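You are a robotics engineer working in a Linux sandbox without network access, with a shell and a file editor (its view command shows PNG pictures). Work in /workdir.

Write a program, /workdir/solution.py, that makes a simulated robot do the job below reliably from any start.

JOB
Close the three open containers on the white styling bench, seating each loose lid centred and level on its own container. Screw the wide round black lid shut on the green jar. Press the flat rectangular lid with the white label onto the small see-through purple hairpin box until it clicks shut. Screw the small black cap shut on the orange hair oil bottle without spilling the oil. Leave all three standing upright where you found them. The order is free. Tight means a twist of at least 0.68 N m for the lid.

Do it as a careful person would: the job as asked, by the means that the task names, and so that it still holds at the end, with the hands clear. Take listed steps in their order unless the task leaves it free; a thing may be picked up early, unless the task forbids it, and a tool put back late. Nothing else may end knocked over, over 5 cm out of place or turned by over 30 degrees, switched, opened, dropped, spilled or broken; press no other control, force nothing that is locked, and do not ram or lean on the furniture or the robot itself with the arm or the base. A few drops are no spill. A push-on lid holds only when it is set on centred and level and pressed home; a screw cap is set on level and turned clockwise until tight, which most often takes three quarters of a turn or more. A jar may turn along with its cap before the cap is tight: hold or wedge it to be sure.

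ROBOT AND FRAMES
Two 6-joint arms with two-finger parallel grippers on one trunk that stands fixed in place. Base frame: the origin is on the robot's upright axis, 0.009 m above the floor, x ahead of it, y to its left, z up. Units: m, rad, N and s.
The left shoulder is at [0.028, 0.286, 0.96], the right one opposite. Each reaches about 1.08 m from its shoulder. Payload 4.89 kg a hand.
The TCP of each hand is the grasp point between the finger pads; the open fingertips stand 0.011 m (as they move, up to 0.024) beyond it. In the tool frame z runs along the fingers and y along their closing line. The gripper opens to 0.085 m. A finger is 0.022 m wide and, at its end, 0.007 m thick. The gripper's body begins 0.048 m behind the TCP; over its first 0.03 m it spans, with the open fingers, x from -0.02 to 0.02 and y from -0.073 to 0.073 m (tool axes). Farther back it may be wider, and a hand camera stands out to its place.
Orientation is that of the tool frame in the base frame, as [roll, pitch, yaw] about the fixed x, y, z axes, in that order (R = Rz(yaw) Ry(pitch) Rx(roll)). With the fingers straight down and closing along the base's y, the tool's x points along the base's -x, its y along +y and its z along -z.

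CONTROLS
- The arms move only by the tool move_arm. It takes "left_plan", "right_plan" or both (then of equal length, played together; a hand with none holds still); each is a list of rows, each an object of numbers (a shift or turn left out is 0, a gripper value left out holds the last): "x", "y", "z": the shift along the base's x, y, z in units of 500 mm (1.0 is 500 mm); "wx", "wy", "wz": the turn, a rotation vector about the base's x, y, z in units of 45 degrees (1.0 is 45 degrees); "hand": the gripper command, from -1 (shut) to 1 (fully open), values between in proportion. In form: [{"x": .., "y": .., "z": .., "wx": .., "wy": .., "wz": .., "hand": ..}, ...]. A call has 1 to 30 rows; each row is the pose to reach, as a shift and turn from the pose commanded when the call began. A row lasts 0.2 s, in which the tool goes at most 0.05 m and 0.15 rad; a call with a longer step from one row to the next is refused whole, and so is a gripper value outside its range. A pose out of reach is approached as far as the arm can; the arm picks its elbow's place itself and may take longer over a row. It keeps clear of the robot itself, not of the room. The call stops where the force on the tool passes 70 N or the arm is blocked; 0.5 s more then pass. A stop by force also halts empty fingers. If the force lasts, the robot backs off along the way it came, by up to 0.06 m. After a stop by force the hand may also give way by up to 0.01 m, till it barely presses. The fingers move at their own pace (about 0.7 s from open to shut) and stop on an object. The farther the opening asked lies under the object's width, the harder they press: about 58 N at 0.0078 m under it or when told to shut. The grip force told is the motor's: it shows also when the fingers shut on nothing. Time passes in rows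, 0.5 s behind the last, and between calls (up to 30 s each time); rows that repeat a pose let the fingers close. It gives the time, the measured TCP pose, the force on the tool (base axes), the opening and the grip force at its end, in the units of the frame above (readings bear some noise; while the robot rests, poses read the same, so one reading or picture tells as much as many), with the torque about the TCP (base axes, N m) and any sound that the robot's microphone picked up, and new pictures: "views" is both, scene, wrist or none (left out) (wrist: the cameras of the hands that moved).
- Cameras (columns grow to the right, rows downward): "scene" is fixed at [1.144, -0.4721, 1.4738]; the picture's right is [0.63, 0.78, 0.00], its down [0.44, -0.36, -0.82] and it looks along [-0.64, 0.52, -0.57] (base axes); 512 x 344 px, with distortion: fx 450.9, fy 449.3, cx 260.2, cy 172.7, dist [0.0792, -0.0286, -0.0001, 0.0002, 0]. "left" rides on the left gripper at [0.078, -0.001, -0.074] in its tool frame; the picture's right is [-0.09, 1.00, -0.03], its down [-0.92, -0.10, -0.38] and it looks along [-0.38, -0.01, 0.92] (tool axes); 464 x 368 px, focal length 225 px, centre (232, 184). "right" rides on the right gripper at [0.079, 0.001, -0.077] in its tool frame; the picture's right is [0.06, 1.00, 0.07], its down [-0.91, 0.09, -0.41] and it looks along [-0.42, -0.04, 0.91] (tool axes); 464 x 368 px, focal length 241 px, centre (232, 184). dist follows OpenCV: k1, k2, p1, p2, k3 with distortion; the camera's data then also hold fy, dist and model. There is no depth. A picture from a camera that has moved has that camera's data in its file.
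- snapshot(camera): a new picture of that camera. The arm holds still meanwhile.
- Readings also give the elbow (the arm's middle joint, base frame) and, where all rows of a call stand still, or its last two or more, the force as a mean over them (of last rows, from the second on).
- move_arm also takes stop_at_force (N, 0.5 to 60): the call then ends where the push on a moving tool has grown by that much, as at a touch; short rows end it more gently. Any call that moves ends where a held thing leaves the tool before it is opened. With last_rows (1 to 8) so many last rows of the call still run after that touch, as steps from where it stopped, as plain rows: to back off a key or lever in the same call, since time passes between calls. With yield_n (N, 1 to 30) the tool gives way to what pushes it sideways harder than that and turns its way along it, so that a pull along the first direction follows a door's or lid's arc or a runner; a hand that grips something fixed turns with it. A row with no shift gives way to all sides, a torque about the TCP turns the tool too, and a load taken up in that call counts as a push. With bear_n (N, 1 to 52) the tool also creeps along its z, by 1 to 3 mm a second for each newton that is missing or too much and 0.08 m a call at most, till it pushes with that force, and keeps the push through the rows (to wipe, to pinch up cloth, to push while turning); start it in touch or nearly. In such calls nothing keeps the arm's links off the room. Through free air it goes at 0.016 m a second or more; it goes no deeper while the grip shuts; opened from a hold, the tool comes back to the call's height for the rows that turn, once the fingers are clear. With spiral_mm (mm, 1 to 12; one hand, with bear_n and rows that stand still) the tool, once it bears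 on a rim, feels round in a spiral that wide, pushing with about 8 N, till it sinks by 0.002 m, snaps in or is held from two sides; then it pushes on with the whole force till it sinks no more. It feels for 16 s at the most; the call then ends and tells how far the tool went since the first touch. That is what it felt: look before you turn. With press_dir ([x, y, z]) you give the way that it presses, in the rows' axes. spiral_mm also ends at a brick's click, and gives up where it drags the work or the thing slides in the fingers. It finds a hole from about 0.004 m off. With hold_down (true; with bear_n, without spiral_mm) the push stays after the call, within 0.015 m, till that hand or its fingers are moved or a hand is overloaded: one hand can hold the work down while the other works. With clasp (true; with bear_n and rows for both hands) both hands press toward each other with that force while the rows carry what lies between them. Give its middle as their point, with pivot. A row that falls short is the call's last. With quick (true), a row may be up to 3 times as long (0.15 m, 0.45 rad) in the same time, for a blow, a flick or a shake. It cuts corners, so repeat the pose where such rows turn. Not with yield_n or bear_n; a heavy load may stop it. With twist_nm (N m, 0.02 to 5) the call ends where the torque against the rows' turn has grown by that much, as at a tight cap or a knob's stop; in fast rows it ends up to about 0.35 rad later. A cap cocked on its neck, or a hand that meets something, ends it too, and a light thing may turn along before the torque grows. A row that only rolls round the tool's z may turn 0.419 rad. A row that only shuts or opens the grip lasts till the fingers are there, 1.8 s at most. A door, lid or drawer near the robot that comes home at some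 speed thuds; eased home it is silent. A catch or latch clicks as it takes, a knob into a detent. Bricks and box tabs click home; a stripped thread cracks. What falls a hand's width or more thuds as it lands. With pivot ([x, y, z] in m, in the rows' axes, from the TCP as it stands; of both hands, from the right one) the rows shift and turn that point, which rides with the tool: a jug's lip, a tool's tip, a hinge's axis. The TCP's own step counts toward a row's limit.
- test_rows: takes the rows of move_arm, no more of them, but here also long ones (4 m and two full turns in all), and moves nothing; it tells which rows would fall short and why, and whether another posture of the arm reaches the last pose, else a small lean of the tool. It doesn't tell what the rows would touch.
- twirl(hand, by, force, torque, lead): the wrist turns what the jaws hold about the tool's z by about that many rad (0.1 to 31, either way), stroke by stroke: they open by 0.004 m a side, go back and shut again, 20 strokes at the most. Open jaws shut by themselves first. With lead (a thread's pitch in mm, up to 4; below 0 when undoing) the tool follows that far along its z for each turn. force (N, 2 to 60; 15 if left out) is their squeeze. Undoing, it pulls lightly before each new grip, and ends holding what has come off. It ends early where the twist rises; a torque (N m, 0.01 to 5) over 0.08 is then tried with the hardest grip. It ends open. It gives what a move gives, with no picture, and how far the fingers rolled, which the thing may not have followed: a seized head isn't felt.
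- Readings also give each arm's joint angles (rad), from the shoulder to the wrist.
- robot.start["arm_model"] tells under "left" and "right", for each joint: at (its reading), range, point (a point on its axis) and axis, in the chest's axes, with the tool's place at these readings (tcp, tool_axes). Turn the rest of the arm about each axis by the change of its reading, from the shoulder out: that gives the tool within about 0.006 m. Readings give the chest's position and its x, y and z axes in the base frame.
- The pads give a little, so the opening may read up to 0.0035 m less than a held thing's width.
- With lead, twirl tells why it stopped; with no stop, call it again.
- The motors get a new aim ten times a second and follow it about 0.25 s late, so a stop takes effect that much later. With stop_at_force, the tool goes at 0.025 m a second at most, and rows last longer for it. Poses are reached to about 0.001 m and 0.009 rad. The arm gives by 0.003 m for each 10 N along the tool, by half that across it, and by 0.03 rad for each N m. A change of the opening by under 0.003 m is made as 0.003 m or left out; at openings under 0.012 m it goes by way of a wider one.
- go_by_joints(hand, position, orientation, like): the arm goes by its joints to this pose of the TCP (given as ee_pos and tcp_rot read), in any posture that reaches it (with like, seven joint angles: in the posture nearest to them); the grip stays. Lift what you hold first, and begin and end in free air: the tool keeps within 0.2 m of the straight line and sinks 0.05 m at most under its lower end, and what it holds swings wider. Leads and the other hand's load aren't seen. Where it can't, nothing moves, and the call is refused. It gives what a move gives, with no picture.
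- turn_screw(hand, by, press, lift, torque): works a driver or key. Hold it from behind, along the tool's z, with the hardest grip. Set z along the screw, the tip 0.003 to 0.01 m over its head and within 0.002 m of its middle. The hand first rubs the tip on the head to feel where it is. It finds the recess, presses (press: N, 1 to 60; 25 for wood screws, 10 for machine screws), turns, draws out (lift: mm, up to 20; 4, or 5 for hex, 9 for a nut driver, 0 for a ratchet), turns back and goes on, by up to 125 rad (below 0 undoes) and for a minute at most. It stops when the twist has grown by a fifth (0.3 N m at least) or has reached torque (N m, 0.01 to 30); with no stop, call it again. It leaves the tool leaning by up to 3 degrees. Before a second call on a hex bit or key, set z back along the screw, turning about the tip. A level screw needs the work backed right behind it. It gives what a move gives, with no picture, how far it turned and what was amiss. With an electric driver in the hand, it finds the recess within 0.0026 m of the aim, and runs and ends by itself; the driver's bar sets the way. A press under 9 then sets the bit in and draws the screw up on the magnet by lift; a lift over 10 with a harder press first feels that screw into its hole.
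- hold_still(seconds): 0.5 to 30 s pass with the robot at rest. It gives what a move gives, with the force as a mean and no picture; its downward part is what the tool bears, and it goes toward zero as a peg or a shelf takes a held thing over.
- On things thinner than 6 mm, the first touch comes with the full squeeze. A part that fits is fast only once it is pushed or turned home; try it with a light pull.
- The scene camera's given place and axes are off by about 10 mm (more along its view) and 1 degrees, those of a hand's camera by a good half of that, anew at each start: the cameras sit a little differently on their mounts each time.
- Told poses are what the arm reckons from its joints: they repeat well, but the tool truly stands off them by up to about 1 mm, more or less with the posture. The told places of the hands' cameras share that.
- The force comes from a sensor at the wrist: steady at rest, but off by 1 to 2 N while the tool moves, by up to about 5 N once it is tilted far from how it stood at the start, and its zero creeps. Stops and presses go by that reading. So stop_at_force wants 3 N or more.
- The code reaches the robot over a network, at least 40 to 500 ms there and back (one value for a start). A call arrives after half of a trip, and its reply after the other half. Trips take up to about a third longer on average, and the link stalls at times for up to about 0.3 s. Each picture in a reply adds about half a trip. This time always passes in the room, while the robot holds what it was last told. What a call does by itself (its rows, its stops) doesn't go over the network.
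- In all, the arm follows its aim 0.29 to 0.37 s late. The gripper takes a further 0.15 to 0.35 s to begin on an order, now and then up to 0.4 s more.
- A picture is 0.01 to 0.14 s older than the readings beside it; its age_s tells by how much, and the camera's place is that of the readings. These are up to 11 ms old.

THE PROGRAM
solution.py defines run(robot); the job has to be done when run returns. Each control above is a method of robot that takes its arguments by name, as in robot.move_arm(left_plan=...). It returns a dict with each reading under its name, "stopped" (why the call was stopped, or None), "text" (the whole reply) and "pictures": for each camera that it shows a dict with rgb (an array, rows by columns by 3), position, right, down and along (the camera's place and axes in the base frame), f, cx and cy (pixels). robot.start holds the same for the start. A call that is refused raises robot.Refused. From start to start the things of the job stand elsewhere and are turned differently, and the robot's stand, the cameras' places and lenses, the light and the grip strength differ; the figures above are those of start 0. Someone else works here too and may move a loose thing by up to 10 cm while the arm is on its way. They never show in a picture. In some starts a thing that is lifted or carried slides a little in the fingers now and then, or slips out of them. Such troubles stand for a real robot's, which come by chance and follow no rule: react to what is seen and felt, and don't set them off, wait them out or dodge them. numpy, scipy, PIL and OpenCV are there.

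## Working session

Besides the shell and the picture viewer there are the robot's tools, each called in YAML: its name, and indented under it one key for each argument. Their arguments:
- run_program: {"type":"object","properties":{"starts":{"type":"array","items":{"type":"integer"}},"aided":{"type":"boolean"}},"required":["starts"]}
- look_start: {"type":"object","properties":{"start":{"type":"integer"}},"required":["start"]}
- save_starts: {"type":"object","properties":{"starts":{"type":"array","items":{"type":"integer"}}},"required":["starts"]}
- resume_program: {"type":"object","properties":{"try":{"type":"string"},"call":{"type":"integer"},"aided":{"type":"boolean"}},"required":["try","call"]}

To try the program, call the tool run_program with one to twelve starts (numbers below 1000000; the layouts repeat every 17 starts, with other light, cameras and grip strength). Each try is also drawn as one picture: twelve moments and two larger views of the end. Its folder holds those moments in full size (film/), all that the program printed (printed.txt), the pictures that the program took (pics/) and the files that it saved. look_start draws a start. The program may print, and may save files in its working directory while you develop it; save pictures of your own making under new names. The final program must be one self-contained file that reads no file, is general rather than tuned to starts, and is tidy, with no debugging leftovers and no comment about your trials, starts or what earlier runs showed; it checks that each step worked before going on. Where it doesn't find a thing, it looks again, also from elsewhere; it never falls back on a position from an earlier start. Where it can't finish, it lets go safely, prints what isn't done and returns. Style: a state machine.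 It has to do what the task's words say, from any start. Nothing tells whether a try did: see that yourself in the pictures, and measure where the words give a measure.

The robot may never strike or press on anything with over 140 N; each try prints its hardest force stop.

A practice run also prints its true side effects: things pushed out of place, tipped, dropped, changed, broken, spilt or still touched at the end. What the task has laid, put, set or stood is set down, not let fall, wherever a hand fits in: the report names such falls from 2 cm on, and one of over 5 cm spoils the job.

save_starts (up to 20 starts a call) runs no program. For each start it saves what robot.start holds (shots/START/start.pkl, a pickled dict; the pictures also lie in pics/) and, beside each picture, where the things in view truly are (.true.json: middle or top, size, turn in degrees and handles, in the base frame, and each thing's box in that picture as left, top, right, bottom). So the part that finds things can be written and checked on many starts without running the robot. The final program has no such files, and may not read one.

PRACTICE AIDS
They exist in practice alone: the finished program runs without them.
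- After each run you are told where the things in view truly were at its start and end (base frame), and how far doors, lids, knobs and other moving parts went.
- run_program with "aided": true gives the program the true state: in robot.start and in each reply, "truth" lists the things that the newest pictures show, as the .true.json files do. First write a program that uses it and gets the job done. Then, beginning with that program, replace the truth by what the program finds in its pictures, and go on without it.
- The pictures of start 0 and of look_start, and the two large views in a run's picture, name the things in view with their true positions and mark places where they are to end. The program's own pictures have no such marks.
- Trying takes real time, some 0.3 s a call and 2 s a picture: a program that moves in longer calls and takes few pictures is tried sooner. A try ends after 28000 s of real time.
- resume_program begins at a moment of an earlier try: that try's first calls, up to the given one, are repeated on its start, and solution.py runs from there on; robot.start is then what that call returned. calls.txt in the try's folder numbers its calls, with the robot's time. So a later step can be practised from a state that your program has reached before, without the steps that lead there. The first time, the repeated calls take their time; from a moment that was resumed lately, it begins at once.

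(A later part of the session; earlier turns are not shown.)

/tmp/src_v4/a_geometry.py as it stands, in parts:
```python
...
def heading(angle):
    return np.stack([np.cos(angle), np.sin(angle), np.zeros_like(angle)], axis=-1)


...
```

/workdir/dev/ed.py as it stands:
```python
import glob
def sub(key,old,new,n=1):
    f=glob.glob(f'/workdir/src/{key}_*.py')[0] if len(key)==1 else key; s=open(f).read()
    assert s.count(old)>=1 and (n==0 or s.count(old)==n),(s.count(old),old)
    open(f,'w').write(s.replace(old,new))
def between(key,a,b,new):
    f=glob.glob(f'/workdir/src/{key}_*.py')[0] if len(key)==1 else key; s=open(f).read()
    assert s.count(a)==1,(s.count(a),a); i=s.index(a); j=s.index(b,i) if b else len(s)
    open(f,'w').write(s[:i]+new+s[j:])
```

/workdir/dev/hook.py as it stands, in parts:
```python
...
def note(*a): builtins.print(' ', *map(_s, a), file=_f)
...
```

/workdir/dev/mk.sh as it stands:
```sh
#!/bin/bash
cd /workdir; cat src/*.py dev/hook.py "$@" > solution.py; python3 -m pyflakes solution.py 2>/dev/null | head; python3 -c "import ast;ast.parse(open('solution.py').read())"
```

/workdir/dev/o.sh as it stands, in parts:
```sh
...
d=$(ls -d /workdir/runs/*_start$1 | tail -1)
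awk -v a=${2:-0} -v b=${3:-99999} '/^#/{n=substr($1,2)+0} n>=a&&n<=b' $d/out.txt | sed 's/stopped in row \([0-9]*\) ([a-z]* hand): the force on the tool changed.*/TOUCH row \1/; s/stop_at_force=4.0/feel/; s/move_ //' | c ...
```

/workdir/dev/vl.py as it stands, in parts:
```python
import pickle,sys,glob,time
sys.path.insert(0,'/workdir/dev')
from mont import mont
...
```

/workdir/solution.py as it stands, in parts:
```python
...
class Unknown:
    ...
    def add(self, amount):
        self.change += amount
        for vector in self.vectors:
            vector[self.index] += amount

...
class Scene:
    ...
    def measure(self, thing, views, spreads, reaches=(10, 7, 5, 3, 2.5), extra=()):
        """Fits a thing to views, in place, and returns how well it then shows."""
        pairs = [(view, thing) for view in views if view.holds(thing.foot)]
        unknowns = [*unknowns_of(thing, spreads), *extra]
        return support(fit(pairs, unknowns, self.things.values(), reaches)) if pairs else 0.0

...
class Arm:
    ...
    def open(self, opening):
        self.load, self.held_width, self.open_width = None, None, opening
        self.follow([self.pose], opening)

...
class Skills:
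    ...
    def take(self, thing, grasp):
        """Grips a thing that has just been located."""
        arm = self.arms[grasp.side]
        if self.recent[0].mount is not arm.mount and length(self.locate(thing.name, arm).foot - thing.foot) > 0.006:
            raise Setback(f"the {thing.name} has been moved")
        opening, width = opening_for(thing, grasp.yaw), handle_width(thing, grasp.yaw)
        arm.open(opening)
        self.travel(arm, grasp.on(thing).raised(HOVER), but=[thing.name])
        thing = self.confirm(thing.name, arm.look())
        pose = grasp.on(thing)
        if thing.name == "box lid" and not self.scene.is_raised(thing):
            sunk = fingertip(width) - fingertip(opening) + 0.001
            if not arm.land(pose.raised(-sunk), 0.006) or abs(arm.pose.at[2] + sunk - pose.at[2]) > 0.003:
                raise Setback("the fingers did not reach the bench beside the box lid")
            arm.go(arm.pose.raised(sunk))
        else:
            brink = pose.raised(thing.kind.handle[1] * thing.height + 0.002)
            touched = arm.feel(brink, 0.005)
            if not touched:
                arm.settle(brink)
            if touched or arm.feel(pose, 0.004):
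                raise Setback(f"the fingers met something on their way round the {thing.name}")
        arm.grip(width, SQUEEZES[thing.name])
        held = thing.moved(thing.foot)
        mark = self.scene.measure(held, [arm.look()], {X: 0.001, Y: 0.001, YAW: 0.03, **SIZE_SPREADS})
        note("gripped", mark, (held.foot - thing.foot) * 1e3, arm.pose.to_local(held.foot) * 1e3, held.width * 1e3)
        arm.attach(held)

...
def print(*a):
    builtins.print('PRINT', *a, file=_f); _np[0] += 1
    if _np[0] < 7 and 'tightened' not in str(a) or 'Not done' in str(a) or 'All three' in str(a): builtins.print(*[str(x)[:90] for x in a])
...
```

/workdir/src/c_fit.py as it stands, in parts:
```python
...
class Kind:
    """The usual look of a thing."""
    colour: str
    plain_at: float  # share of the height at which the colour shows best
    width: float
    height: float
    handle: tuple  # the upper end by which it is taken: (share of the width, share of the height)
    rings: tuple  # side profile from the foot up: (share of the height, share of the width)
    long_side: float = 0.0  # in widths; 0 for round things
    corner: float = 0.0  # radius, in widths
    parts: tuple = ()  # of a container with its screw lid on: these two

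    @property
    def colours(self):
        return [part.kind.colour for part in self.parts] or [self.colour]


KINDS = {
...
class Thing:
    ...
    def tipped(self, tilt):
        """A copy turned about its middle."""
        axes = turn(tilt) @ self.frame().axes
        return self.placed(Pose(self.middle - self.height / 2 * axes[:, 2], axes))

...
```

```bash
cd /workdir && grep -n -A34 "STATE shift_lid" runs/031_start22/out.txt | cut -c1-135; grep "PRINT" runs/031_start22/out.txt
```

```text
298:  STATE shift_lid jar
299-#242 move_ r n1  t=2309 p(539.9 -480.1 962.8) yaw-0 l0.4 F(0.6 0.5 1.3) Tz-0.02 w84.7 g0
300-#243 move_ l n30  t=2316 p(539.9 480.8 962.4) yaw-0 l0.4 F(0.2 0.3 -0.3) Tz0.04 w85.1 g0
301-#244 move_ l n1  t=2317 p(539.8 480.3 962.5) yaw-0 l0.3 F(0.0 0.1 -0.2) Tz0.05 w85.1 g0
302-#245 move_ r n24  t=2323 p(923.5 -242.9 756.6) yaw-90 l0.4 F(0.6 0.4 1.0) Tz-0.01 w84.7 g0
303-#246 move_ r n2  t=2325 p(923.2 -242.8 755.6) yaw-90 l0.2 F(0.8 0.0 1.3) Tz0.00 w84.7 g0
304-#247 move_ r n18 stop_at_force=4.0 t=2329 p(923.4 -243.1 710.2) yaw-90 l0.3 F(0.2 0.7 1.7) Tz0.00 w84.7 g0
305-#248 move_ r n1  t=2332 p(923.2 -242.8 710.5) yaw-90 l0.3 F(-0.2 0.8 1.9) Tz-0.01 w68.8 g62
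306-#249 move_ r n9 stop_at_force=8 t=2335 p(923.5 -243.0 730.4) yaw-90 l0.3 F(0.5 0.9 0.6) Tz-0.03 w68.8 g62
307-#250 move_ r n27  t=2341 p(577.6 -65.8 972.9) yaw0 l0.3 F(0.4 -0.4 1.3) Tz-0.03 w68.8 g61
308-#251 move_ r n21  t=2346 p(650.0 119.6 973.4) yaw69 l90.4 F(-2.4 3.6 7.4) Tz-0.62 w68.8 g62
309-#252 move_ l n1  t=2348 p(539.9 480.3 962.5) yaw-0 l0.2 F(0.4 0.0 -0.3) Tz0.04 w82.1 g0
310-#253 move_ l n15  t=2352 p(686.6 213.9 973.7) yaw-21 l90.3 F(-1.4 -0.2 -2.7) Tz0.18 w82.1 g0
311-#254 move_ l n4  t=2354 p(665.1 158.6 973.6) yaw-21 l89.9 F(-1.6 0.2 -3.2) Tz0.22 w82.1 g0
312-#255 move_ l n9 stop_at_force=4.0 t=2357 p(657.1 139.7 973.1) yaw-22 l90.0 F(-1.1 0.1 -2.9) Tz0.14 w82.1 g0
313-#256 move_ l n1  t=2359 p(657.6 139.8 973.8) yaw-22 l90.0 F(-2.7 1.7 -2.3) Tz0.10 w67.7 g61
314-#257 move_ r n1  t=2361 p(649.4 119.8 972.5) yaw68 l90.3 F(-2.8 3.4 6.6) Tz-0.69 w85.1 g0
315-#258 move_ r n4  t=2362 p(627.5 63.5 972.4) yaw68 l90.3 F(-2.0 4.7 6.7) Tz-0.63 w85.1 g0
316-#259 move_ r n21  t=2368 p(577.5 -66.4 973.2) yaw0 l0.3 F(1.0 0.7 1.6) Tz-0.02 w85.1 g0
317-#260 move_ l n4  t=2370 p(679.5 195.1 973.3) yaw-22 l90.0 F(-1.4 0.0 -2.7) Tz0.17 w67.7 g62
318-#261 move_ l n15  t=2374 p(722.6 307.0 973.7) yaw0 l0.3 F(0.0 0.1 0.0) Tz0.04 w67.7 g61
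319-#262 move_ r n15  t=2378 p(540.2 -479.7 963.0) yaw-0 l0.1 F(-0.6 1.0 1.2) Tz-0.02 w85.1 g0
320-#263 move_ l n5  t=2380 p(762.3 307.0 973.0) yaw0 l0.3 F(-0.2 -0.2 -0.1) Tz0.06 w67.7 g62
321-#264 move_ l n30 stop_at_force=4.0 t=2387 p(762.5 307.0 928.7) yaw0 l0.3 F(0.2 0.0 -0.6) Tz0.06 w67.7 g62
322-#265 move_ l n30 stop_at_force=4.0 t=2394 p(762.5 307.0 883.3) yaw0 l0.3 F(-0.1 0.5 0.0) Tz0.05 w67.7 g62
323-#266 move_ l n30 stop_at_force=4.0 t=2401 p(762.9 306.9 838.3) yaw0 l0.3 F(-0.2 0.1 0.1) Tz0.04 w67.7 g62
324-#267 move_ l n30 stop_at_force=4.0 t=2408 p(762.6 306.7 793.6) yaw0 l0.3 F(0.2 0.3 0.2) Tz0.04 w67.7 g61
325-#268 move_ l n30 stop_at_force=4.0 t=2415 p(762.7 307.2 748.5) yaw0 l0.3 F(0.1 0.1 0.1) Tz0.05 w67.7 g62
326-#269 move_ l n30 stop_at_force=4.0 t=2421 p(763.2 306.9 711.5) yaw0 l0.2 F(0.2 -0.5 1.1) Tz0.04 w67.7 g61 stopped in row 28 (left h
327-#270 move_ l n1  t=2423 p(763.2 307.1 711.5) yaw0 l0.2 F(0.1 -0.2 -0.1) Tz0.05 w82.5 g0
328-#271 move_ l n5  t=2425 p(762.3 306.6 756.7) yaw0 l0.2 F(0.1 0.3 -0.4) Tz0.04 w82.5 g0
329-  STATE search jar
330-#272 move_ l n18  t=2429 p(763.3 307.7 907.7) yaw77 l0.2 F(0.1 0.0 -0.5) Tz0.02 w82.5 g0
331-#273 move_ l n1  t=2431 p(763.4 307.7 907.7) yaw77 l0.1 F(-0.1 -0.2 -0.4) Tz0.02 w85.1 g0
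332-#274 look l TRUE jar lid[764 307 693-706 y-130 t0]
PRINT Setback: the jar lid did not sink onto the jar
PRINT Setback: the jar lid did not sink onto the jar
PRINT The jar lid is tightened with 1.26 N m.
PRINT Not done: the cap was not found; the box lid was not found; the box is not closed; the bottle is not closed.
```

```bash
cd /workdir && cat > /tmp/f6.py <<'EOF'
DEV_ONLY = ['box', 'bottle']
def DEV_INIT(p):
    job = p.job; sv = job.survey
    def survey():
        nxt = sv()
        for n in ('box lid', 'cap'):
            t = job.things[n]; job.things[n] = t.tipped(np.pi * heading(t.yaw)); note('INJECT flip', n)
        return nxt
    job.survey = survey
EOF
dev/mk.sh /tmp/f6.py
```

```text
(no output)
```

run_program:
  starts: [31,23,29]
  aided: true

```text
start 31: the program ran to its end; ended at 510 s after 219 calls; force stops 0; side effects: none; picture: runs/032_start31/film.png
truly, at the start (base frame, m): hair clay jar middle [0.887, -0.016, 0.937], turned -8.0 degrees; hairpin box middle [0.746, -0.384, 0.93], turned -41.0 degrees; hair oil bottle middle [0.856, 0.082, 0.98], turned 79.0 degrees; hairpin middle [0.739, -0.393, 0.913], turned -46.0 degrees; hairpin middle [0.746, -0.384, 0.913], turned -42.0 degrees; hairpin middle [0.754, -0.375, 0.913], turned -38.0 degrees; hairpin box lid middle [0.778, -0.286, 0.911], turned -74.0 degrees
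truly, at the end (base frame, m): hair clay jar middle [0.887, -0.016, 0.937], turned -8.0 degrees; hairpin box middle [0.746, -0.384, 0.93], turned -41.0 degrees; hair oil bottle middle [0.856, 0.081, 0.98], turned 69.0 degrees; hairpin box lid middle [0.746, -0.384, 0.957], turned 139.0 degrees; hairpin middle [0.739, -0.392, 0.913], turned -46.0 degrees; hairpin middle [0.747, -0.384, 0.913], turned -42.0 degrees
truly, parts that move: teal clip jaw turns from 0 (shut) to 32 (open) degrees: -0 at the start, -0 to -0 on the way, -0 at the end; purple clip jaw turns from 0 (shut) to 32 (open) degrees: -0 at the start, -0 to -0 on the way, -0 at the end; teal straightener arm turns from -6 (shut) to 0 (open) degrees: -6 at the start, -6 to -6 on the way, -6 at the end; teal straightener switch turns from -10 (shut) to 10 (open) degrees: -10 at the start, -10 to -10 on the way, -10 at the end; curling tong lever turns from 0 (shut) to 22 (open) degrees: -0 at the start, -0 to -0 on the way, -0 at the end; curling tong switch turns from -10 (shut) to 10 (open) degrees: -10 at the start, -10 to -10 on the way, -10 at the end; orange clip jaw turns from 0 (shut) to 32 (open) degrees: -0 at the start, -0 to -0 on the way, -0 at the end; roller drawer slides from 0 (shut) to 409 (open) mm: 0 at the start, 0 to 0 on the way, 0 at the end
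Setback: the fingers met something on their way round the box lid
Not done: the jar is not closed.

start 23: the program ran to its end; ended at 1011 s after 354 calls; force stops 0; side effects: none; picture: runs/032_start23/film.png
truly, at the start (base frame, m): hair clay jar middle [0.851, -0.285, 0.818], turned -158.0 degrees; hairpin box middle [0.78, -0.435, 0.812], turned -65.0 degrees; hair oil bottle middle [0.887, -0.053, 0.856], turned -61.0 degrees; lid middle [0.769, 0.056, 0.802], turned -134.0 degrees; lid middle [0.729, -0.032, 0.799], turned -48.0 degrees
truly, at the end (base frame, m): hair clay jar middle [0.851, -0.285, 0.818], turned -158.0 degrees; hairpin box middle [0.778, -0.434, 0.812], turned -65.0 degrees; hair oil bottle middle [0.888, -0.053, 0.856], turned -80.0 degrees; hairpin box lid middle [0.778, -0.434, 0.835], turned -65.0 degrees; hair roller middle [0.89, -0.56, 0.811], turned 91.0 degrees
truly, parts that move: teal straightener switch turns from -10 (shut) to 10 (open) degrees: -10 at the start, -10 to -10 on the way, -10 at the end; teal straightener arm turns from -6 (shut) to 0 (open) degrees: -6 at the start, -6 to -6 on the way, -6 at the end; curling tong switch turns from -10 (shut) to 10 (open) degrees: -10 at the start, -10 to -10 on the way, -10 at the end; curling tong lever turns from 0 (shut) to 22 (open) degrees: -0 at the start, -0 to -0 on the way, -0 at the end; brush drawer slides from 0 (shut) to 370 (open) mm: 0 at the start, 0 to 0 on the way, 0 at the end; purple clip jaw turns from 0 (shut) to 32 (open) degrees: -0 at the start, -0 to -0 on the way, -0 at the end; orange clip jaw turns from 0 (shut) to 32 (open) degrees: -0 at the start, -0 to -0 on the way, -0 at the end; teal clip jaw turns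 from 0 (shut) to 32 (open) degrees: -0 at the start, -0 to -0 on the way, -0 at the end
Setback: the left hand was stopped: stopped in row 5 (left hand): the held thing left the 
Setback: the box lid is not where it should be
Setback: the cap did not sink onto the bottle
Not done: the jar is not closed.

start 29: the program ran to its end; ended at 876 s after 355 calls; force stops 0; side effects: none; picture: runs/032_start29/film.png
truly, at the start (base frame, m): hair clay jar middle [0.835, -0.112, 0.728], turned 43.0 degrees; hairpin box middle [0.757, -0.254, 0.722], turned 11.0 degrees; hair oil bottle middle [0.769, 0.257, 0.761], turned -129.0 degrees; hairpin middle [0.755, -0.244, 0.708], turned 14.0 degrees; hairpin middle [0.757, -0.254, 0.708], turned 10.0 degrees; hairpin middle [0.759, -0.264, 0.708], turned 6.0 degrees; hairpin box lid middle [0.75, -0.148, 0.707], turned -57.0 degrees; purple clip jaw middle [0.916, -0.255, 0.716], turned to -0.0 degrees (shut 0.0, open 32.0); brush pot middle [0.745, 0.444, 0.769], turned -84.0 degrees; sectioning clip middle [0.916, -0.255, 0.706], turned 168.0 degrees; lid middle [0.723, 0.035, 0.711], turned -49.0 degrees; hair roller middle [0.94, -0.402, 0.723], turned 90.0 degrees; lid middle [0.814, 0.186, 0.713], turned -87.0 degrees; hair roller middle [0.985, -0.353, 0.723], turned 29.0 degrees; roller tray middle [0.98, -0.391, 0.721], turned -131.0 degrees; roller drawer middle [0.877, -0.191, 0.585], slid to 0.0 (shut 0.0, open 0.35)
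truly, at the end (base frame, m): hair clay jar middle [0.835, -0.112, 0.728], turned 43.0 degrees; hairpin box middle [0.756, -0.255, 0.722], turned 9.0 degrees; hair oil bottle middle [0.769, 0.257, 0.761], turned -139.0 degrees; brush pot middle [0.745, 0.444, 0.769], turned -84.0 degrees; lid middle [0.769, 0.257, 0.812], turned -84.0 degrees; hairpin box lid middle [0.756, -0.255, 0.743], turned 10.0 degrees; hairpin middle [0.756, -0.254, 0.708], turned 9.0 degrees
truly, parts that move: purple clip jaw turns from 0 (shut) to 32 (open) degrees: -0 at the start, -0 to -0 on the way, -0 at the end; roller drawer slides from 0 (shut) to 350 (open) mm: 0 at the start, 0 to 0 on the way, 0 at the end; teal clip jaw turns from 0 (shut) to 32 (open) degrees: -0 at the start, -0 to -0 on the way, -0 at the end; teal straightener arm turns from -6 (shut) to 0 (open) degrees: -6 at the start, -6 to -6 on the way, -6 at the end; teal straightener switch turns from -10 (shut) to 10 (open) degrees: -10 at the start, -10 to -10 on the way, -10 at the end; curling tong switch turns from -10 (shut) to 10 (open) degrees: -10 at the start, -10 to -10 on the way, -10 at the end; curling tong lever turns from 0 (shut) to 22 (open) degrees: -0 at the start, -0 to -0 on the way, -0 at the end; brush drawer slides from 0 (shut) to 350 (open) mm: 0 at the start, 0 to 0 on the way, 0 at the end
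Setback: the right hand was stopped: stopped in row 8 (right hand): the held thing left th
Setback: the right hand was stopped: stopped in row 5 (right hand): the held thing left th
Setback: the cap did not sink onto the bottle
Not done: the jar is not closed.
```

```bash
cd /workdir && for s in 31 23 29; do echo == $s; grep -n "STATE shift\|Setback\|found\|tightened\|l9[0-9]\.[0-9].*w[2-7][0-9]\.\|l89.*w[2-7][0-9]\.\|left the tool\|confirm box lid" runs/032_start$s/out.txt | sed 's/F(.*) Tz[-0-9.]*//' | cut -c1-115 | head -32; done
```

```text
== 31
59:  STATE shift_lid box
66:#56 move_ r n21  t=116 p(649.2 119.6 1187.9) yaw69 l90.0  w51.7 g32
75:#65 move_ r n4  t=133 p(627.4 63.9 1188.0) yaw69 l90.0  w51.7 g32
77:PRINT Setback: the fingers met something on their way round the box lid
101:  found box lid (776.9 -166.3 910.1) 179.96 0.00
117:  confirm box lid 0.81 (0.7 -0.1 0.0)
139:  confirm box lid 0.90 (-0.1 0.9 0.0)
149:  STATE shift_lid bottle
170:  found cap (785.0 183.5 918.8) 0.00 0.00
205:#163 move_ r n1  t=369 p(759.3 67.5 958.3) yaw-4 l89.8  w44.5 g72
245:PRINT The cap is tightened with 0.97 N m.
== 23
59:  STATE shift_lid box
66:#56 move_ r n21  t=136 p(650.0 119.8 1070.4) yaw69 l90.0  w74.9 g23
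68:#58 move_ l n15  t=142 p(690.4 222.1 1070.1) yaw-21 l89.8  w63.4 g0
69:#59 move_ l n4  t=144 p(666.7 162.1 1071.2) yaw-22 l90.1  w63.4 g0
70:#60 move_ l n2  t=145 p(666.2 160.9 1069.9) yaw-21 l90.0  w63.4 g0
71:#61 move_ l n6 stop_at_force=4.0 t=148 p(661.4 148.3 1071.3) yaw-22 l90.1  w63.4 g0
72:#62 move_ l n1  t=150 p(661.9 148.7 1070.8) yaw-21 l90.0  w46.8 g18
76:#66 move_ l n4  t=160 p(683.1 204.7 1070.8) yaw-21 l90.1  w46.8 g18
79:#69 move_ l n5  t=170 p(783.0 305.9 1070.1) yaw-0 l0.1  w32.8 g0 heard: thud stopped in row 5 (left hand): the h
80:PRINT Setback: the left hand was stopped: stopped in row 5 (left hand): the held thing left the tool; the comman
96:  found box lid (818.2 233.3 792.7) -43.70 0.00
113:  confirm box lid 0.91 (0.2 0.5 0.0)
133:  confirm box lid 0.86 (-6.3 -2.2 0.0)
134:PRINT Setback: the box lid is not where it should be
149:  found box lid (778.3 -435.4 831.8) -64.84 0.00
160:  confirm box lid 0.80 (1.3 -1.1 0.0)
179:  confirm box lid 0.83 (-0.8 1.8 0.0)
190:  STATE shift_lid bottle
198:#149 move_ l n15  t=367 p(650.2 119.4 1070.9) yaw-21 l90.3  w30.2 g47
200:#151 move_ r n22  t=374 p(610.7 18.4 1071.0) yaw69 l90.1  w44.3 g0
201:#152 move_ r n4  t=376 p(630.3 65.8 1070.6) yaw69 l90.1  w44.3 g0
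202:#153 move_ r n2  t=377 p(629.4 65.9 1071.9) yaw69 l90.1  w44.3 g0
203:#154 move_ r n12 stop_at_force=4.0 t=380 p(639.8 92.1 1070.9) yaw69 l90.1  w44.3 g0
204:#155 move_ r n1  t=383 p(640.3 92.4 1070.9) yaw69 l90.1  w30.2 g47
208:#159 move_ r n4  t=392 p(618.3 36.7 1070.2) yaw69 l90.1  w30.2 g47
230:  found cap (757.1 -153.1 799.7) -0.00 0.00
266:#207 move_ l n1  t=543 p(729.0 76.2 835.7) yaw-4 l89.9  w40.3 g47
301:PRINT Setback: the cap did not sink onto the bottle
314:  STATE shift_lid bottle
315:#241 move_ l n1  t=652 p(629.2 83.0 835.9) yaw-4 l89.9  w45.4 g0
324:#250 move_ l n15  t=681 p(649.9 120.4 1069.7) yaw-22 l90.1  w30.2 g47
326:#252 move_ r n22  t=688 p(611.4 19.5 1070.4) yaw69 l89.6  w45.4 g0
== 29
59:  STATE shift_lid box
70:#60 move_ l n15  t=128 p(649.9 119.5 984.7) yaw-21 l90.2  w70.8 g38
72:#62 move_ r n21  t=136 p(608.9 13.3 984.4) yaw69 l89.9  w59.2 g0
73:#63 move_ r n4  t=137 p(632.3 75.8 984.0) yaw69 l89.9  w59.2 g0
74:#64 move_ r n6 stop_at_force=4.0 t=139 p(637.7 88.9 983.3) yaw69 l89.9  w59.2 g0
75:#65 move_ r n1  t=140 p(636.9 89.0 983.0) yaw69 l90.3  w44.4 g41
79:#69 move_ r n4  t=149 p(616.4 33.0 983.2) yaw69 l90.1  w44.4 g41
82:#72 move_ r n8  t=159 p(737.5 -105.1 983.4) yaw-0 l0.4  w37.6 g0 heard: thud stopped in row 8 (right hand): the 
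83:PRINT Setback: the right hand was stopped: stopped in row 8 (right hand): the held thing left the tool; the comm
99:  found box lid (745.4 -250.5 740.8) 50.93 0.00
110:  confirm box lid 0.87 (0.4 0.7 0.0)
118:#96 move_ r n7  t=207 p(754.1 -252.6 782.7) yaw21 l0.3  w37.2 g0 stopped in row 5 (right hand): the held thing 
119:PRINT Setback: the right hand was stopped: stopped in row 5 (right hand): the held thing left the tool; the com
135:  found box lid (745.9 -249.3 741.2) 36.22 0.00
146:  confirm box lid 0.86 (0.0 0.3 0.0)
166:  confirm box lid 0.89 (0.3 0.3 0.0)
181:  STATE shift_lid bottle
189:#146 move_ l n15  t=308 p(650.0 120.4 984.3) yaw-21 l90.4  w28.8 g65
191:#148 move_ r n22  t=315 p(609.8 17.3 984.1) yaw69 l89.9  w42.8 g0
192:#149 move_ r n4  t=316 p(629.4 68.2 984.5) yaw69 l89.9  w42.8 g0
193:#150 move_ r n2  t=317 p(630.2 66.7 984.5) yaw69 l90.0  w42.8 g0
194:#151 move_ r n11 stop_at_force=4.0 t=320 p(638.5 92.1 985.0) yaw69 l90.0  w42.8 g0
195:#152 move_ r n1  t=322 p(638.6 92.1 985.0) yaw69 l90.0  w29.1 g65
199:#156 move_ r n4  t=330 p(617.4 36.5 984.7) yaw69 l90.0  w29.1 g65
221:  found cap (737.6 -126.0 712.5) -0.00 0.00
259:#206 move_ r n1  t=467 p(720.7 198.9 743.4) yaw-2 l90.0  w38.0 g65
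291:PRINT Setback: the cap did not sink onto the bottle
304:  STATE shift_lid bottle
315:#247 move_ l n15  t=593 p(650.2 119.9 983.5) yaw-22 l90.2  w28.8 g65
317:#249 move_ r n22  t=600 p(609.8 17.8 982.8) yaw69 l89.8  w42.3 g0
318:#250 move_ r n4  t=601 p(629.6 66.8 982.0) yaw69 l90.3  w42.3 g0
319:#251 move_ r n2  t=602 p(628.8 67.0 982.9) yaw69 l89.9  w42.3 g0
```

```bash
cd /workdir && cp -r src /tmp/src_v5 && python3 - <<'EOF'
import sys; sys.path.insert(0,'/workdir/dev')
from ed import *
sub('g','        mark = self.scene.measure(held,','        self.scene.measure(held,')
sub('g','note("gripped", mark, ','note("gripped", ')
EOF
cat > dev/final.sh <<'EOF'
#!/bin/bash
cd /workdir; cat src/*.py | grep -v '^ *note(' > solution.py; python3 -m pyflakes solution.py; python3 -c "import ast;ast.parse(open('solution.py').read())"; awk 'length>120{print FILENAME": "FNR": "length}' solution.py; wc -l solution.py
EOF
chmod +x dev/final.sh; dev/final.sh; python3 - <<'EOF'
import re,ast
s=open('/workdir/solution.py').read(); t=ast.parse(s)
names=set()
for n in ast.walk(t):
    if isinstance(n,(ast.FunctionDef,ast.ClassDef)): names.add(n.name)
    if isinstance(n,ast.Name) and isinstance(n.ctx,ast.Store): names.add(n.id)
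    if isinstance(n,ast.Attribute) and isinstance(n.ctx,ast.Store): names.add(n.attr)
    if isinstance(n,ast.alias): names.add(n.asname or n.name)
print([n for n in names if len(re.findall(r'\b'+n+r'\b',s))<2])
EOF
n=$(grep -n "^# Skills" solution.py | cut -d: -f1); sed -n "$((n+225)),\$p" solution.py
```

```text
solution.py: 366: 122
solution.py: 1159: 122
1838 solution.py
[]

    def let_go(self, arm, level=None):
        """Opens a hand and lifts it clear. What it carried is noted as standing upright, at `level` if given."""
        if arm.load:
            held = arm.carried()
            self.things[held.name] = self.things[held.name].moved([*held.foot[:2], level or held.foot[2]], held.yaw)
        arm.open(arm.open_width)
        arm.go(within_reach(arm.side, arm.pose.raised(HOVER)), 0.015)


# --------------------------------------------------------------------------
# The job, as a state machine: each state is a method that returns the next
# --------------------------------------------------------------------------

SNUG = 0.25  # N m
TWISTS = {"jar": 1.3, "bottle": 1.0}  # N m, aimed at
LEAST_TWISTS = {"jar": 0.75, "bottle": 0.55}  # N m; the jar's lid counts as tight from 0.68 on
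LEAST_TURN, MOST_TURN = 2.6, 9.5  # rad, of a lid that runs down its thread
PRESS_FORCES = (15, 30, 42, 52)  # N
PATIENCE = 4  # setbacks with one container before the others get their turn
SETBACKS_TO_CLOSE, SETBACKS_TO_PUT_BACK, SETBACKS_IN_ALL = 12, 16, 20  # for each container


class Job(Skills):
    def __init__(self, robot):
        super().__init__(robot)
        self.missing = list(KINDS)
        self.turned = {}  # how far the lid of each container has been turned on its thread
        self.tumbled = set()  # the screw lids that may lie on either face
        self.closed = set()
        self.setbacks = dict.fromkeys([None, *LID_OF], 0)
        self.name = None  # of the container in work
        self.worker = None  # the arm that handles its lid
        self.laying = None  # the grasp with which the box lid is laid on

    container = property(lambda self: self.things[self.name])
    lid_name = property(lambda self: LID_OF[self.name])
    lid = property(lambda self: self.things.get(self.lid_name))  # None while it sits on its thread

    def run(self):
        state = self.survey
        while state:
            try:
                state = state()
            except Setback as setback:
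                state = self.after_setback(setback, self.survey if self.scene.room is None else self.recover)
        self.report()

    def after_setback(self, reason, remedy):
        print(f"Setback: {reason}")
        self.setbacks[self.name] += 1
        return remedy if self.setbacks[self.name] < SETBACKS_IN_ALL else self.give_up

    def report(self):
        faults = [f"the {name} was not found" for name in self.missing]
        faults += [f"the {name} is not closed" for name in LID_OF if name not in self.closed]
        faults += [f"the {name} is not back in its place" for name in self.homes]
        print(f"Not done: {'; '.join(faults)}." if faults else "All three are closed and in their places.")

    def join(self):
        """Notes that the screw lid sits on its thread. From then on the two count as one thing."""
        if self.lid:
            self.things[self.name] = self.container.topped_with(self.things.pop(self.lid_name))
            self.turned[self.name] = 0.0

    # ---- deciding what to do

    def survey(self):
        """Finds the bench and the things on it."""
        for shift in (0.0, 0.1, -0.08):
            first = self.look_round(FIRST_LOOKS, FIRST_LOOK_HEIGHT, shift)
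            jar = self.scene.find_jar(first)
            views = first + self.look_round(TOUR, jar.foot[2] + TOUR_HEIGHT if jar else FIRST_LOOK_HEIGHT, shift)
            self.missing = self.scene.map_out(views)
            if not self.missing:
                break
        if not self.things:
            return None
        self.scene.calibrate(views, self.touch_bench())
        return self.choose

    def choose(self):
        """Picks the container to work on, and its next step."""
        waiting = [name for name, lid in LID_OF.items() if name not in self.closed
                   and {name, lid}.isdisjoint(self.missing) and self.setbacks[name] < SETBACKS_TO_CLOSE]
        next_up = min(waiting, key=lambda name: self.setbacks[name] // PATIENCE, default=None)
        away = [name for name in self.homes if name != next_up and self.setbacks[name] < SETBACKS_TO_PUT_BACK]
        self.name = away[0] if away else next_up
        if self.name is None:
            return self.stand_clear
        if self.astray & {self.name, self.lid_name}:
            return self.search
        if away:
            return self.take_home
        if self.lid and (self.lid.tilt or self.lid.is_round and self.scene.is_raised(self.lid)):
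            return self.shift_lid
        return self.fetch_box_lid if self.name == "box" else self.bring_to_edge

    def stand_clear(self):
        for arm in self.arms.values():
            self.park(arm)
        return None

    # ---- the box

    def fetch_box_lid(self):
        """Takes the box lid."""
        transfer = self.planner.lid_transfer(self.lid, self.container)
        arm = self.arms[transfer[0].side] if transfer else self.nearest_arm(self.container)
        if not self.scene.is_raised(self.lid):
            self.locate("box", arm)
        self.locate("box lid", arm)
        transfer = self.planner.lid_transfer(self.lid, self.container)
        if transfer is None:
            return self.after_setback("the box lid cannot be taken from where it lies to the box", self.shift_lid)
        taking, self.laying = transfer
        self.worker = self.arms[taking.side]
        self.take(self.lid, taking)
        return self.lay_box_lid

    def lay_box_lid(self):
        """Lays the lid centred and level on the box."""
        arm, box = self.worker, self.container
        self.link.sounds.clear()
        self.travel(arm, self.laying.on(self.lid.moved(box.top, box.yaw)).raised(LID_HOVER))
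        box = self.confirm("box", self.check_load(arm))
        lid = arm.carried()
        pose = lid.moved(box.top, lid.yaw + wrap(box.yaw - lid.yaw, np.pi)).frame().holding(arm.load_frame)
        if not arm.land(pose.raised(0.002), 0.012):
            raise Setback("the box lid did not come to lie on the box")
        self.let_go(arm)
        return self.press_box_lid

    def press_box_lid(self):
        """Presses on the lid's middle, harder and harder, until it clicks."""
        arm, box = self.worker, self.container
        self.astray.add("box lid")
        lid = self.confirm("box lid", arm.look())
        if length((lid.foot - box.top)[:2]) > 0.003 or abs(wrap(lid.yaw - box.yaw, np.pi)) > 0.07:
            raise Setback("the box lid does not lie centred on the box")
        arm.open(0.0)
        pose = Pose(box.top + 2 * lid.height * UP, arm.pose.axes).backed(fingertip(0.0))
        if not arm.land(pose, 0.008) or arm.pose.at[2] - pose.at[2] > 0.005 + 0.011 * length(pose.swing):
            raise Setback("the box lid does not lie level on the box")
        for force in PRESS_FORCES:
            arm.bear(force, press_dir=[0, 0, -1])
            if any("snap" in sound or "click" in sound for sound in self.link.sounds):
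                self.closed.add("box")
                break
        arm.go(pose.raised(HOVER))
        if "box" not in self.closed:
            raise Setback("the box lid did not click")
        self.astray.discard("box lid")
        return self.choose

    # ---- the jar and the bottle

    def bring_to_edge(self):
        """Sets the container where one hand can hold it from the front while the other one works."""
        container = self.locate(self.name, self.nearest_arm(self.container))
        stations = self.planner.stations(container, self.lid)
        if not stations:
            remedy = self.shift_lid if self.lid else self.choose
            return self.after_setback(f"there is no room to hold the {self.name} and fetch its lid", remedy)
        here = [station for station in stations if length(station.foot - container.foot) < 1e-6]
        station = min(here, key=lambda station: station.cost) if here else self.carry(container, stations)
        self.worker = self.arms[station.turner]
        return self.hold_container

    def hold_container(self):
        """Grips the container's body with a level hand."""
        arm, known = self.arms[OTHER[self.worker.side]], self.container
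        container = self.locate(self.name, arm)
        if length(container.foot - known.foot) > 0.015:
            raise Setback(f"the {self.name} has been moved")
        self.homes.setdefault(self.name, container.foot)
        pose, width = self.planner.holding_pose(container), min(container.width, FULL_OPENING) - 0.002
        self.travel(arm, pose.backed(0.1))
        self.holder = arm
        arm.settle(pose.backed(container.radius + 0.02))
        barely_fits = container.width > FULL_OPENING - 0.005
        for short in (0.016, 0.0) if barely_fits else (0.0,):  # a first grip with the fingertips centres it
            if arm.holds:
                arm.open(FULL_OPENING)
            if arm.feel(pose.backed(short), 0.003):
                raise Setback(f"the hand met something on its way round the {self.name}")
            arm.grip(width, 0.005 if short else 0.011)
        return self.fetch_lid

    def fetch_lid(self):
        """Takes the screw lid."""
        container = self.locate(self.name, self.worker)
        if self.holder.pose.to_local(container.foot)[2] > 0.03 or not self.holder.holds:
            raise Setback(f"the {self.name} is not held")
        thing = self.locate(self.lid_name, self.worker) if self.lid else container
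        grasps = self.planner.grasps(thing, [self.worker.side])
        if not grasps:
            raise Setback(f"the {self.lid_name} cannot be gripped while the {self.name} is held there")
        self.take(thing, grasps[0])
        return self.seat_lid if self.lid else self.screw_lid

    def seat_lid(self):
        """Sets the lid centred and level on the neck."""
        arm, name = self.worker, self.lid_name
        on_rim = self.lid.moved(self.container.top).frame()
        self.travel(arm, on_rim.holding(arm.load_frame).raised(LID_HOVER))
        self.check_load(arm)
        pose = on_rim.holding(arm.load_frame)
        if not arm.land(pose, self.lid.height + 0.008):
            raise Setback(f"the {name} did not meet the {self.name}")
        seated = pose.at[2] - 0.35 * self.lid.height
        if arm.pose.at[2] > seated:
            arm.bear(10, spiral_mm=5)
        if arm.pose.at[2] > seated:
            remedy = self.take_lid_away if arm.pose.at[2] > pose.at[2] - 0.002 else self.recover
            return self.after_setback(f"the {name} did not sink onto the {self.name}", remedy)
        return self.screw_lid

    def screw_lid(self):
        """Turns the lid down until it is snug."""
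        self.join()
        angle, stopped = self.worker.twirl(MOST_TURN, SNUG)
        self.turned[self.name] += angle
        if not self.holder.holds or stopped and "twist" not in stopped:
            raise Setback(f"the {self.name} got away while its lid was turned")
        if not stopped or self.turned[self.name] < LEAST_TURN:
            return self.after_setback(f"the {self.lid_name} did not run down its thread", self.unscrew_lid)
        return self.tighten_lid

    def tighten_lid(self):
        """Twists the lid tight, measuring the torque."""
        self.worker.grip(handle_width(self.container))
        twist = self.worker.twist(TWISTS[self.name])
        self.holder.open(FULL_OPENING)
        self.let_go(self.worker)
        if twist < LEAST_TWISTS[self.name]:
            raise Setback(f"the {self.lid_name} slipped at a twist of {twist:.2f} N m")
        print(f"The {self.lid_name} is tightened with {twist:.2f} N m.")
        self.closed.add(self.name)
        return self.release_container

    def release_container(self):
        """Opens the holding hand, gets the other one out of its way, and draws it back."""
        if self.holder:
            self.holder.open(FULL_OPENING)
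            self.park(self.worker)
            arm, self.holder = self.holder, None
            arm.go(arm.pose.backed(0.1), 0.008)
        return self.choose

    def take_home(self):
        """Sets the container back where it was found."""
        home = self.homes[self.name]
        container = self.locate(self.name, self.nearest_arm(self.container.moved(home)))
        if length(container.foot - home) < 0.012:
            del self.homes[self.name]
        else:
            self.carry(container, [Station(home, 0.0)])
        return self.choose

    # ---- when something has gone wrong

    def recover(self):
        """Frees both hands."""
        for arm in self.arms.values():
            if arm.load and arm.holds:
                try:
                    self.put_aside(arm, arm.pose.axes)
                except Setback:
                    if not arm.holds:
                        raise
                    self.set_down(arm)
            elif arm.load:
                self.astray.add(arm.load.name)
                self.let_go(arm, self.scene.level)
            elif arm is not self.holder and arm.pose.at[2] < self.scene.level + SAFE_HEIGHT - HOVER:
                self.let_go(arm)
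        return self.release_container

    def search(self):
        """Looks for a thing that fell or has gone: near its last place, then all over the bench."""
        name = self.lid_name if self.lid_name in self.astray else self.name
        self.astray.remove(name)
        known = self.things[name]
        find = self.scene.find if name == self.name else self.scene.find_fallen
        views = self.look_at(known, self.nearest_arm(known))
        views += self.look_at(known, self.nearest_arm(known), views)
        thing = find(known, views, around(known.foot, 0.2))
        if thing is None:
            self.stand_clear()
            thing = find(known, self.look_round(TOUR, self.scene.level + TOUR_HEIGHT), WORK_AREA)
        if thing is None:
            self.setbacks[self.name] += PATIENCE - 2
            raise Setback(f"the {name} is nowhere to be seen")
        self.things[name] = thing
        if thing is self.lid and thing.is_round:
            self.tumbled.add(name)
            if thing.tilt < 0.25 and length((thing.foot - self.container.foot)[:2]) < 0.004:
                self.join()
        return self.choose

    def take_lid_away(self):
        """Puts down a screw lid that does not go on. If it has fallen or failed before, it must be upside down."""
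        name = self.lid_name
        self.put_aside(self.worker, self.worker.pose.axes)
        if name in self.tumbled:
            self.things[name] = self.lid.tipped([np.pi, 0, 0])
        self.tumbled.add(name)
        return self.release_container

    def shift_lid(self):
        """Lays a lid that lies tilted, upside down, on something or out of reach flat on a free spot."""
        lid = self.lid
        side, pose, laying = self.planner.righting(lid)
        arm = self.arms[side]
        self.astray.add(lid.name)
        arm.open(opening_for(lid, pose.yaw))
        self.travel(arm, pose.backed(HOVER), but=[lid.name])
        arm.settle(pose.backed(HOVER))
        if arm.feel(pose) and length(arm.pose.at - pose.at) > 0.004:
            raise Setback(f"the fingers met something on their way round the {lid.name}")
        arm.grip(handle_width(lid, pose.yaw), SQUEEZES[lid.name])
        arm.attach(lid)
        if arm.feel(within_reach(side, arm.pose.raised(0.02)), force=8):
            arm.open(arm.open_width)
            raise Setback(f"the {lid.name} is stuck")
        if lid.frame().axes[:, 2] @ pose.axes[:, 2] > 0.99:
            arm, laying = self.hand_over(arm), attitude(0.0)
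        self.put_aside(arm, laying)
        return self.search

    def unscrew_lid(self):
        """Takes off a lid that has not found its thread."""
        arm, (container, lid) = self.worker, self.container.kind.parts
        arm.twirl(-MOST_TURN, 2 * TWISTS[self.name])
        arm.grip(lid.width)
        if arm.feel(arm.pose.raised(LID_HOVER), force=10):
            arm.open(arm.open_width)
            raise Setback(f"the {lid.name} does not come off")
        self.things.update({self.name: container.moved(self.container.foot), lid.name: lid})
        arm.attach(lid.moved(lid.foot + arm.pose.at - grasp_pose(lid, arm.pose.yaw).at))
        return self.recover

    def give_up(self):
        """Lowers whatever is still held, lets go of it and takes the hands clear."""
        for arm in self.arms.values():
            with suppress(Setback):
                if arm.load and arm.holds:
                    self.set_down(arm)
                elif arm is not self.holder:
                    self.let_go(arm)
        with suppress(Setback):
            self.release_container()
        return None


def run(robot):
    Job(robot).run()
python3.13: No module named pyflakes
```

```bash
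cd /workdir && ls src dev && head -40 src/a_geometry.py && awk 'length>110 {print FILENAME": "FNR": "length}' src/*.py; cat dev/final.sh
```

```text
dev:
a.png
e1.py
e2.py
e3.py
e4.py
e5.py
e6.py
e7.py
e8.py
ed.py
final.sh
h1.py
h10.py
h11.py
h2.py
h3.py
h4.py
h5.py
h6.py
h7.py
h8.py
h9.py
hook.py
inj.py
lay.py
m_left_a.png
m_left_b.png
m_right_a.png
m_right_b.png
m_scene_a.png
m_scene_b.png
mk.sh
mont.py
moved.py
o.sh
p1.py
show.py
sum.sh
t1.py
t2.py
t3.py
t4.py
tr.py
v10.py
v3.py
v4.py
v5.py
v6.py
v7.py
v8.py
v9.py
vl.py
xlib.py

src:
a_geometry.py
b_view.py
c_fit.py
d_scene.py
e_plan.py
f_arm.py
g_job.py
import re
from contextlib import suppress
from dataclasses import dataclass, replace
from functools import cached_property
from itertools import product

import cv2
import numpy as np
from scipy import ndimage, sparse
from scipy.sparse.csgraph import dijkstra
from scipy.spatial.transform import Rotation

# --------------------------------------------------------------------------
# Geometry of the arms and hands
# --------------------------------------------------------------------------

SIDE = {"left": 1.0, "right": -1.0}
OTHER = {"left": "right", "right": "left"}
UP = np.array([0.0, 0.0, 1.0])
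FULL_OPENING = 0.085
CAMERA_PLACE = np.array([0.082, 0.0, -0.082])  # in the tool frame
ARM_BASE = np.array([0.06, -0.42, 0.96])  # the left arm is the mirror image
UPPER_ARM, FOREARM, WRIST_OFFSET, WRIST_LINK, TOOL_LENGTH = 0.425, 0.392, 0.134, 0.1, 0.242


class Setback(Exception):
    """A step did not work."""


def turn(vector):
    return cv2.Rodrigues(np.asarray(vector, float))[0]


def turn_between(first, second):
    return Rotation.from_matrix(second @ first.T).as_rotvec()


def wrap(angle, period=2 * np.pi):
    return (angle + period / 2) % period - period / 2

src/a_geometry.py: 128: 111
src/b_view.py: 36: 118
src/b_view.py: 71: 119
src/c_fit.py: 25: 113
src/c_fit.py: 89: 120
src/c_fit.py: 90: 122
src/c_fit.py: 126: 111
src/c_fit.py: 250: 120
src/d_scene.py: 11: 117
src/d_scene.py: 93: 111
src/d_scene.py: 120: 113
src/d_scene.py: 123: 112
src/d_scene.py: 127: 119
src/d_scene.py: 130: 114
src/d_scene.py: 161: 111
src/d_scene.py: 192: 113
src/d_scene.py: 226: 116
src/e_plan.py: 5: 111
src/e_plan.py: 7: 113
src/e_plan.py: 31: 115
src/e_plan.py: 125: 118
src/e_plan.py: 180: 111
src/e_plan.py: 202: 112
src/e_plan.py: 220: 117
src/e_plan.py: 232: 116
src/e_plan.py: 233: 116
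src/e_plan.py: 270: 111
src/e_plan.py: 305: 120
src/e_plan.py: 314: 115
src/e_plan.py: 321: 115
src/e_plan.py: 328: 114
src/e_plan.py: 331: 111
src/f_arm.py: 39: 122
src/f_arm.py: 81: 114
src/f_arm.py: 113: 114
src/f_arm.py: 120: 117
src/g_job.py: 41: 111
src/g_job.py: 138: 116
src/g_job.py: 164: 112
src/g_job.py: 171: 134
src/g_job.py: 190: 118
src/g_job.py: 221: 114
src/g_job.py: 233: 113
src/g_job.py: 236: 116
src/g_job.py: 304: 113
src/g_job.py: 346: 114
src/g_job.py: 541: 115
#!/bin/bash
cd /workdir; cat src/*.py | grep -v '^ *note(' > solution.py; python3 -m pyflakes solution.py; python3 -c "import ast;ast.parse(open('solution.py').read())"; awk 'length>120{print FILENAME": "FNR": "length}' solution.py; wc -l solution.py
```

```bash
cd /workdir && sed -n 355,375p solution.py; sed -n 1150,1165p solution.py; awk '{print length}' solution.py | sort -n | tail -5
```

```text
    def laid_flat(self, level):
        """A copy that lies flat at a height, on the face that is now the lower one."""
        x, y, _ = self.frame().axes[:, 0]
        upright = self.moved([*self.middle[:2], level], np.arctan2(y, x))
        return upright.tipped(np.pi * heading(upright.yaw)) if self.is_upside_down else upright

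    def topped_with(self, lid):
        """This container with its screw lid on, as one thing."""
        height = self.height + LID_TOP
        rim = height - lid.height
        below = [(level * self.height / height, share) for level, share in self.kind.rings if level * self.height < rim]
        above = [((rim + level * lid.height) / height, share * lid.width / self.width) for level, share in lid.kind.rings]
        handle = lid.width / self.width, 0.85 * lid.height / height
        kind = Kind(lid.kind.colour, 0.93, self.width, height, handle, (*below, *above), parts=(self, lid))
        return Thing(self.name, self.foot, kind)

    def frame(self):
        return Pose(self.foot, turn([*self.values[TILT_X:], 0.0]) @ turn(self.yaw * UP))

    def vertices(self):
        levels, shares = np.array(self.kind.rings).T

    def reading(self, name):
        return np.array(self.link.readings[f"{self.side}_{name}"], float)

    pose = property(lambda self: Pose(self.reading("ee_pos"),
                                      Rotation.from_euler("xyz", self.reading("tcp_rot")).as_matrix()))
    opening = property(lambda self: float(np.clip(self.reading("gripper_width"), 0, FULL_OPENING)))
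    spheres = property(lambda self: arm_spheres(self.side, self.pose, self.opening))
    squeezes = property(lambda self: self.reading("grip_force") > 5)
    holds = property(lambda self: bool(self.held_width and abs(self.opening - self.held_width) < 0.004 and self.squeezes))

    def attach(self, thing):
        self.load, self.load_frame = thing, self.pose.relative(thing.frame())

    def carried(self, pose=None):
        """The thing in the hand, as it is or as it would be with the hand at a pose."""
120
120
120
122
122
```

```bash
cd /workdir && python3 - <<'E'
import re
def sub(f,old,new):
    s=open(f).read(); assert s.count(old)==1,(f,s.count(old)); open(f,'w').write(s.replace(old,new))
sub('src/c_fit.py','''        above = [((rim + level * lid.height) / height, share * lid.width / self.width) for level, share in lid.kind.rings]
''','''        above = [((rim + level * lid.height) / height, share * lid.width / self.width)
                 for level, share in lid.kind.rings]
''')
sub('src/f_arm.py','''    holds = property(lambda self: bool(self.held_width and abs(self.opening - self.held_width) < 0.004 and self.squeezes))
''','''
    @property
    def holds(self):
        return bool(self.held_width and abs(self.opening - self.held_width) < 0.004 and self.squeezes)
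''')
s=open('src/a_geometry.py').read()
doc='''"""Closes the green jar, the purple hairpin box and the orange oil bottle on the styling bench.

The things are found by colour and located by fitting their outlines in the pictures of all three cameras.
A state machine then works through the containers: one hand steadies a container while the other fetches
its lid, sets it on and screws it tight or presses it home. Each step is checked by sight, force or sound.
"""

'''
open('src/a_geometry.py','w').write(doc+s)
E
dev/final.sh; grep -n "note\b\|open(\|pickle\|truth" solution.py
```

```text
1849 solution.py
1232:    def open(self, opening):
1313:            arm.open(opening)
1353:        arm.open(0.0)
1404:        arm.open(opening)
1459:            taker.open(min(width + 0.014, FULL_OPENING))
1470:                    arm.open(FULL_OPENING)
1498:        arm.open(arm.open_width)
1632:        arm.open(0.0)
1675:                arm.open(FULL_OPENING)
1725:        self.holder.open(FULL_OPENING)
1736:            self.holder.open(FULL_OPENING)
1808:        arm.open(opening_for(lid, pose.yaw))
1816:            arm.open(arm.open_width)
1829:            arm.open(arm.open_width)
python3.13: No module named pyflakes
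```

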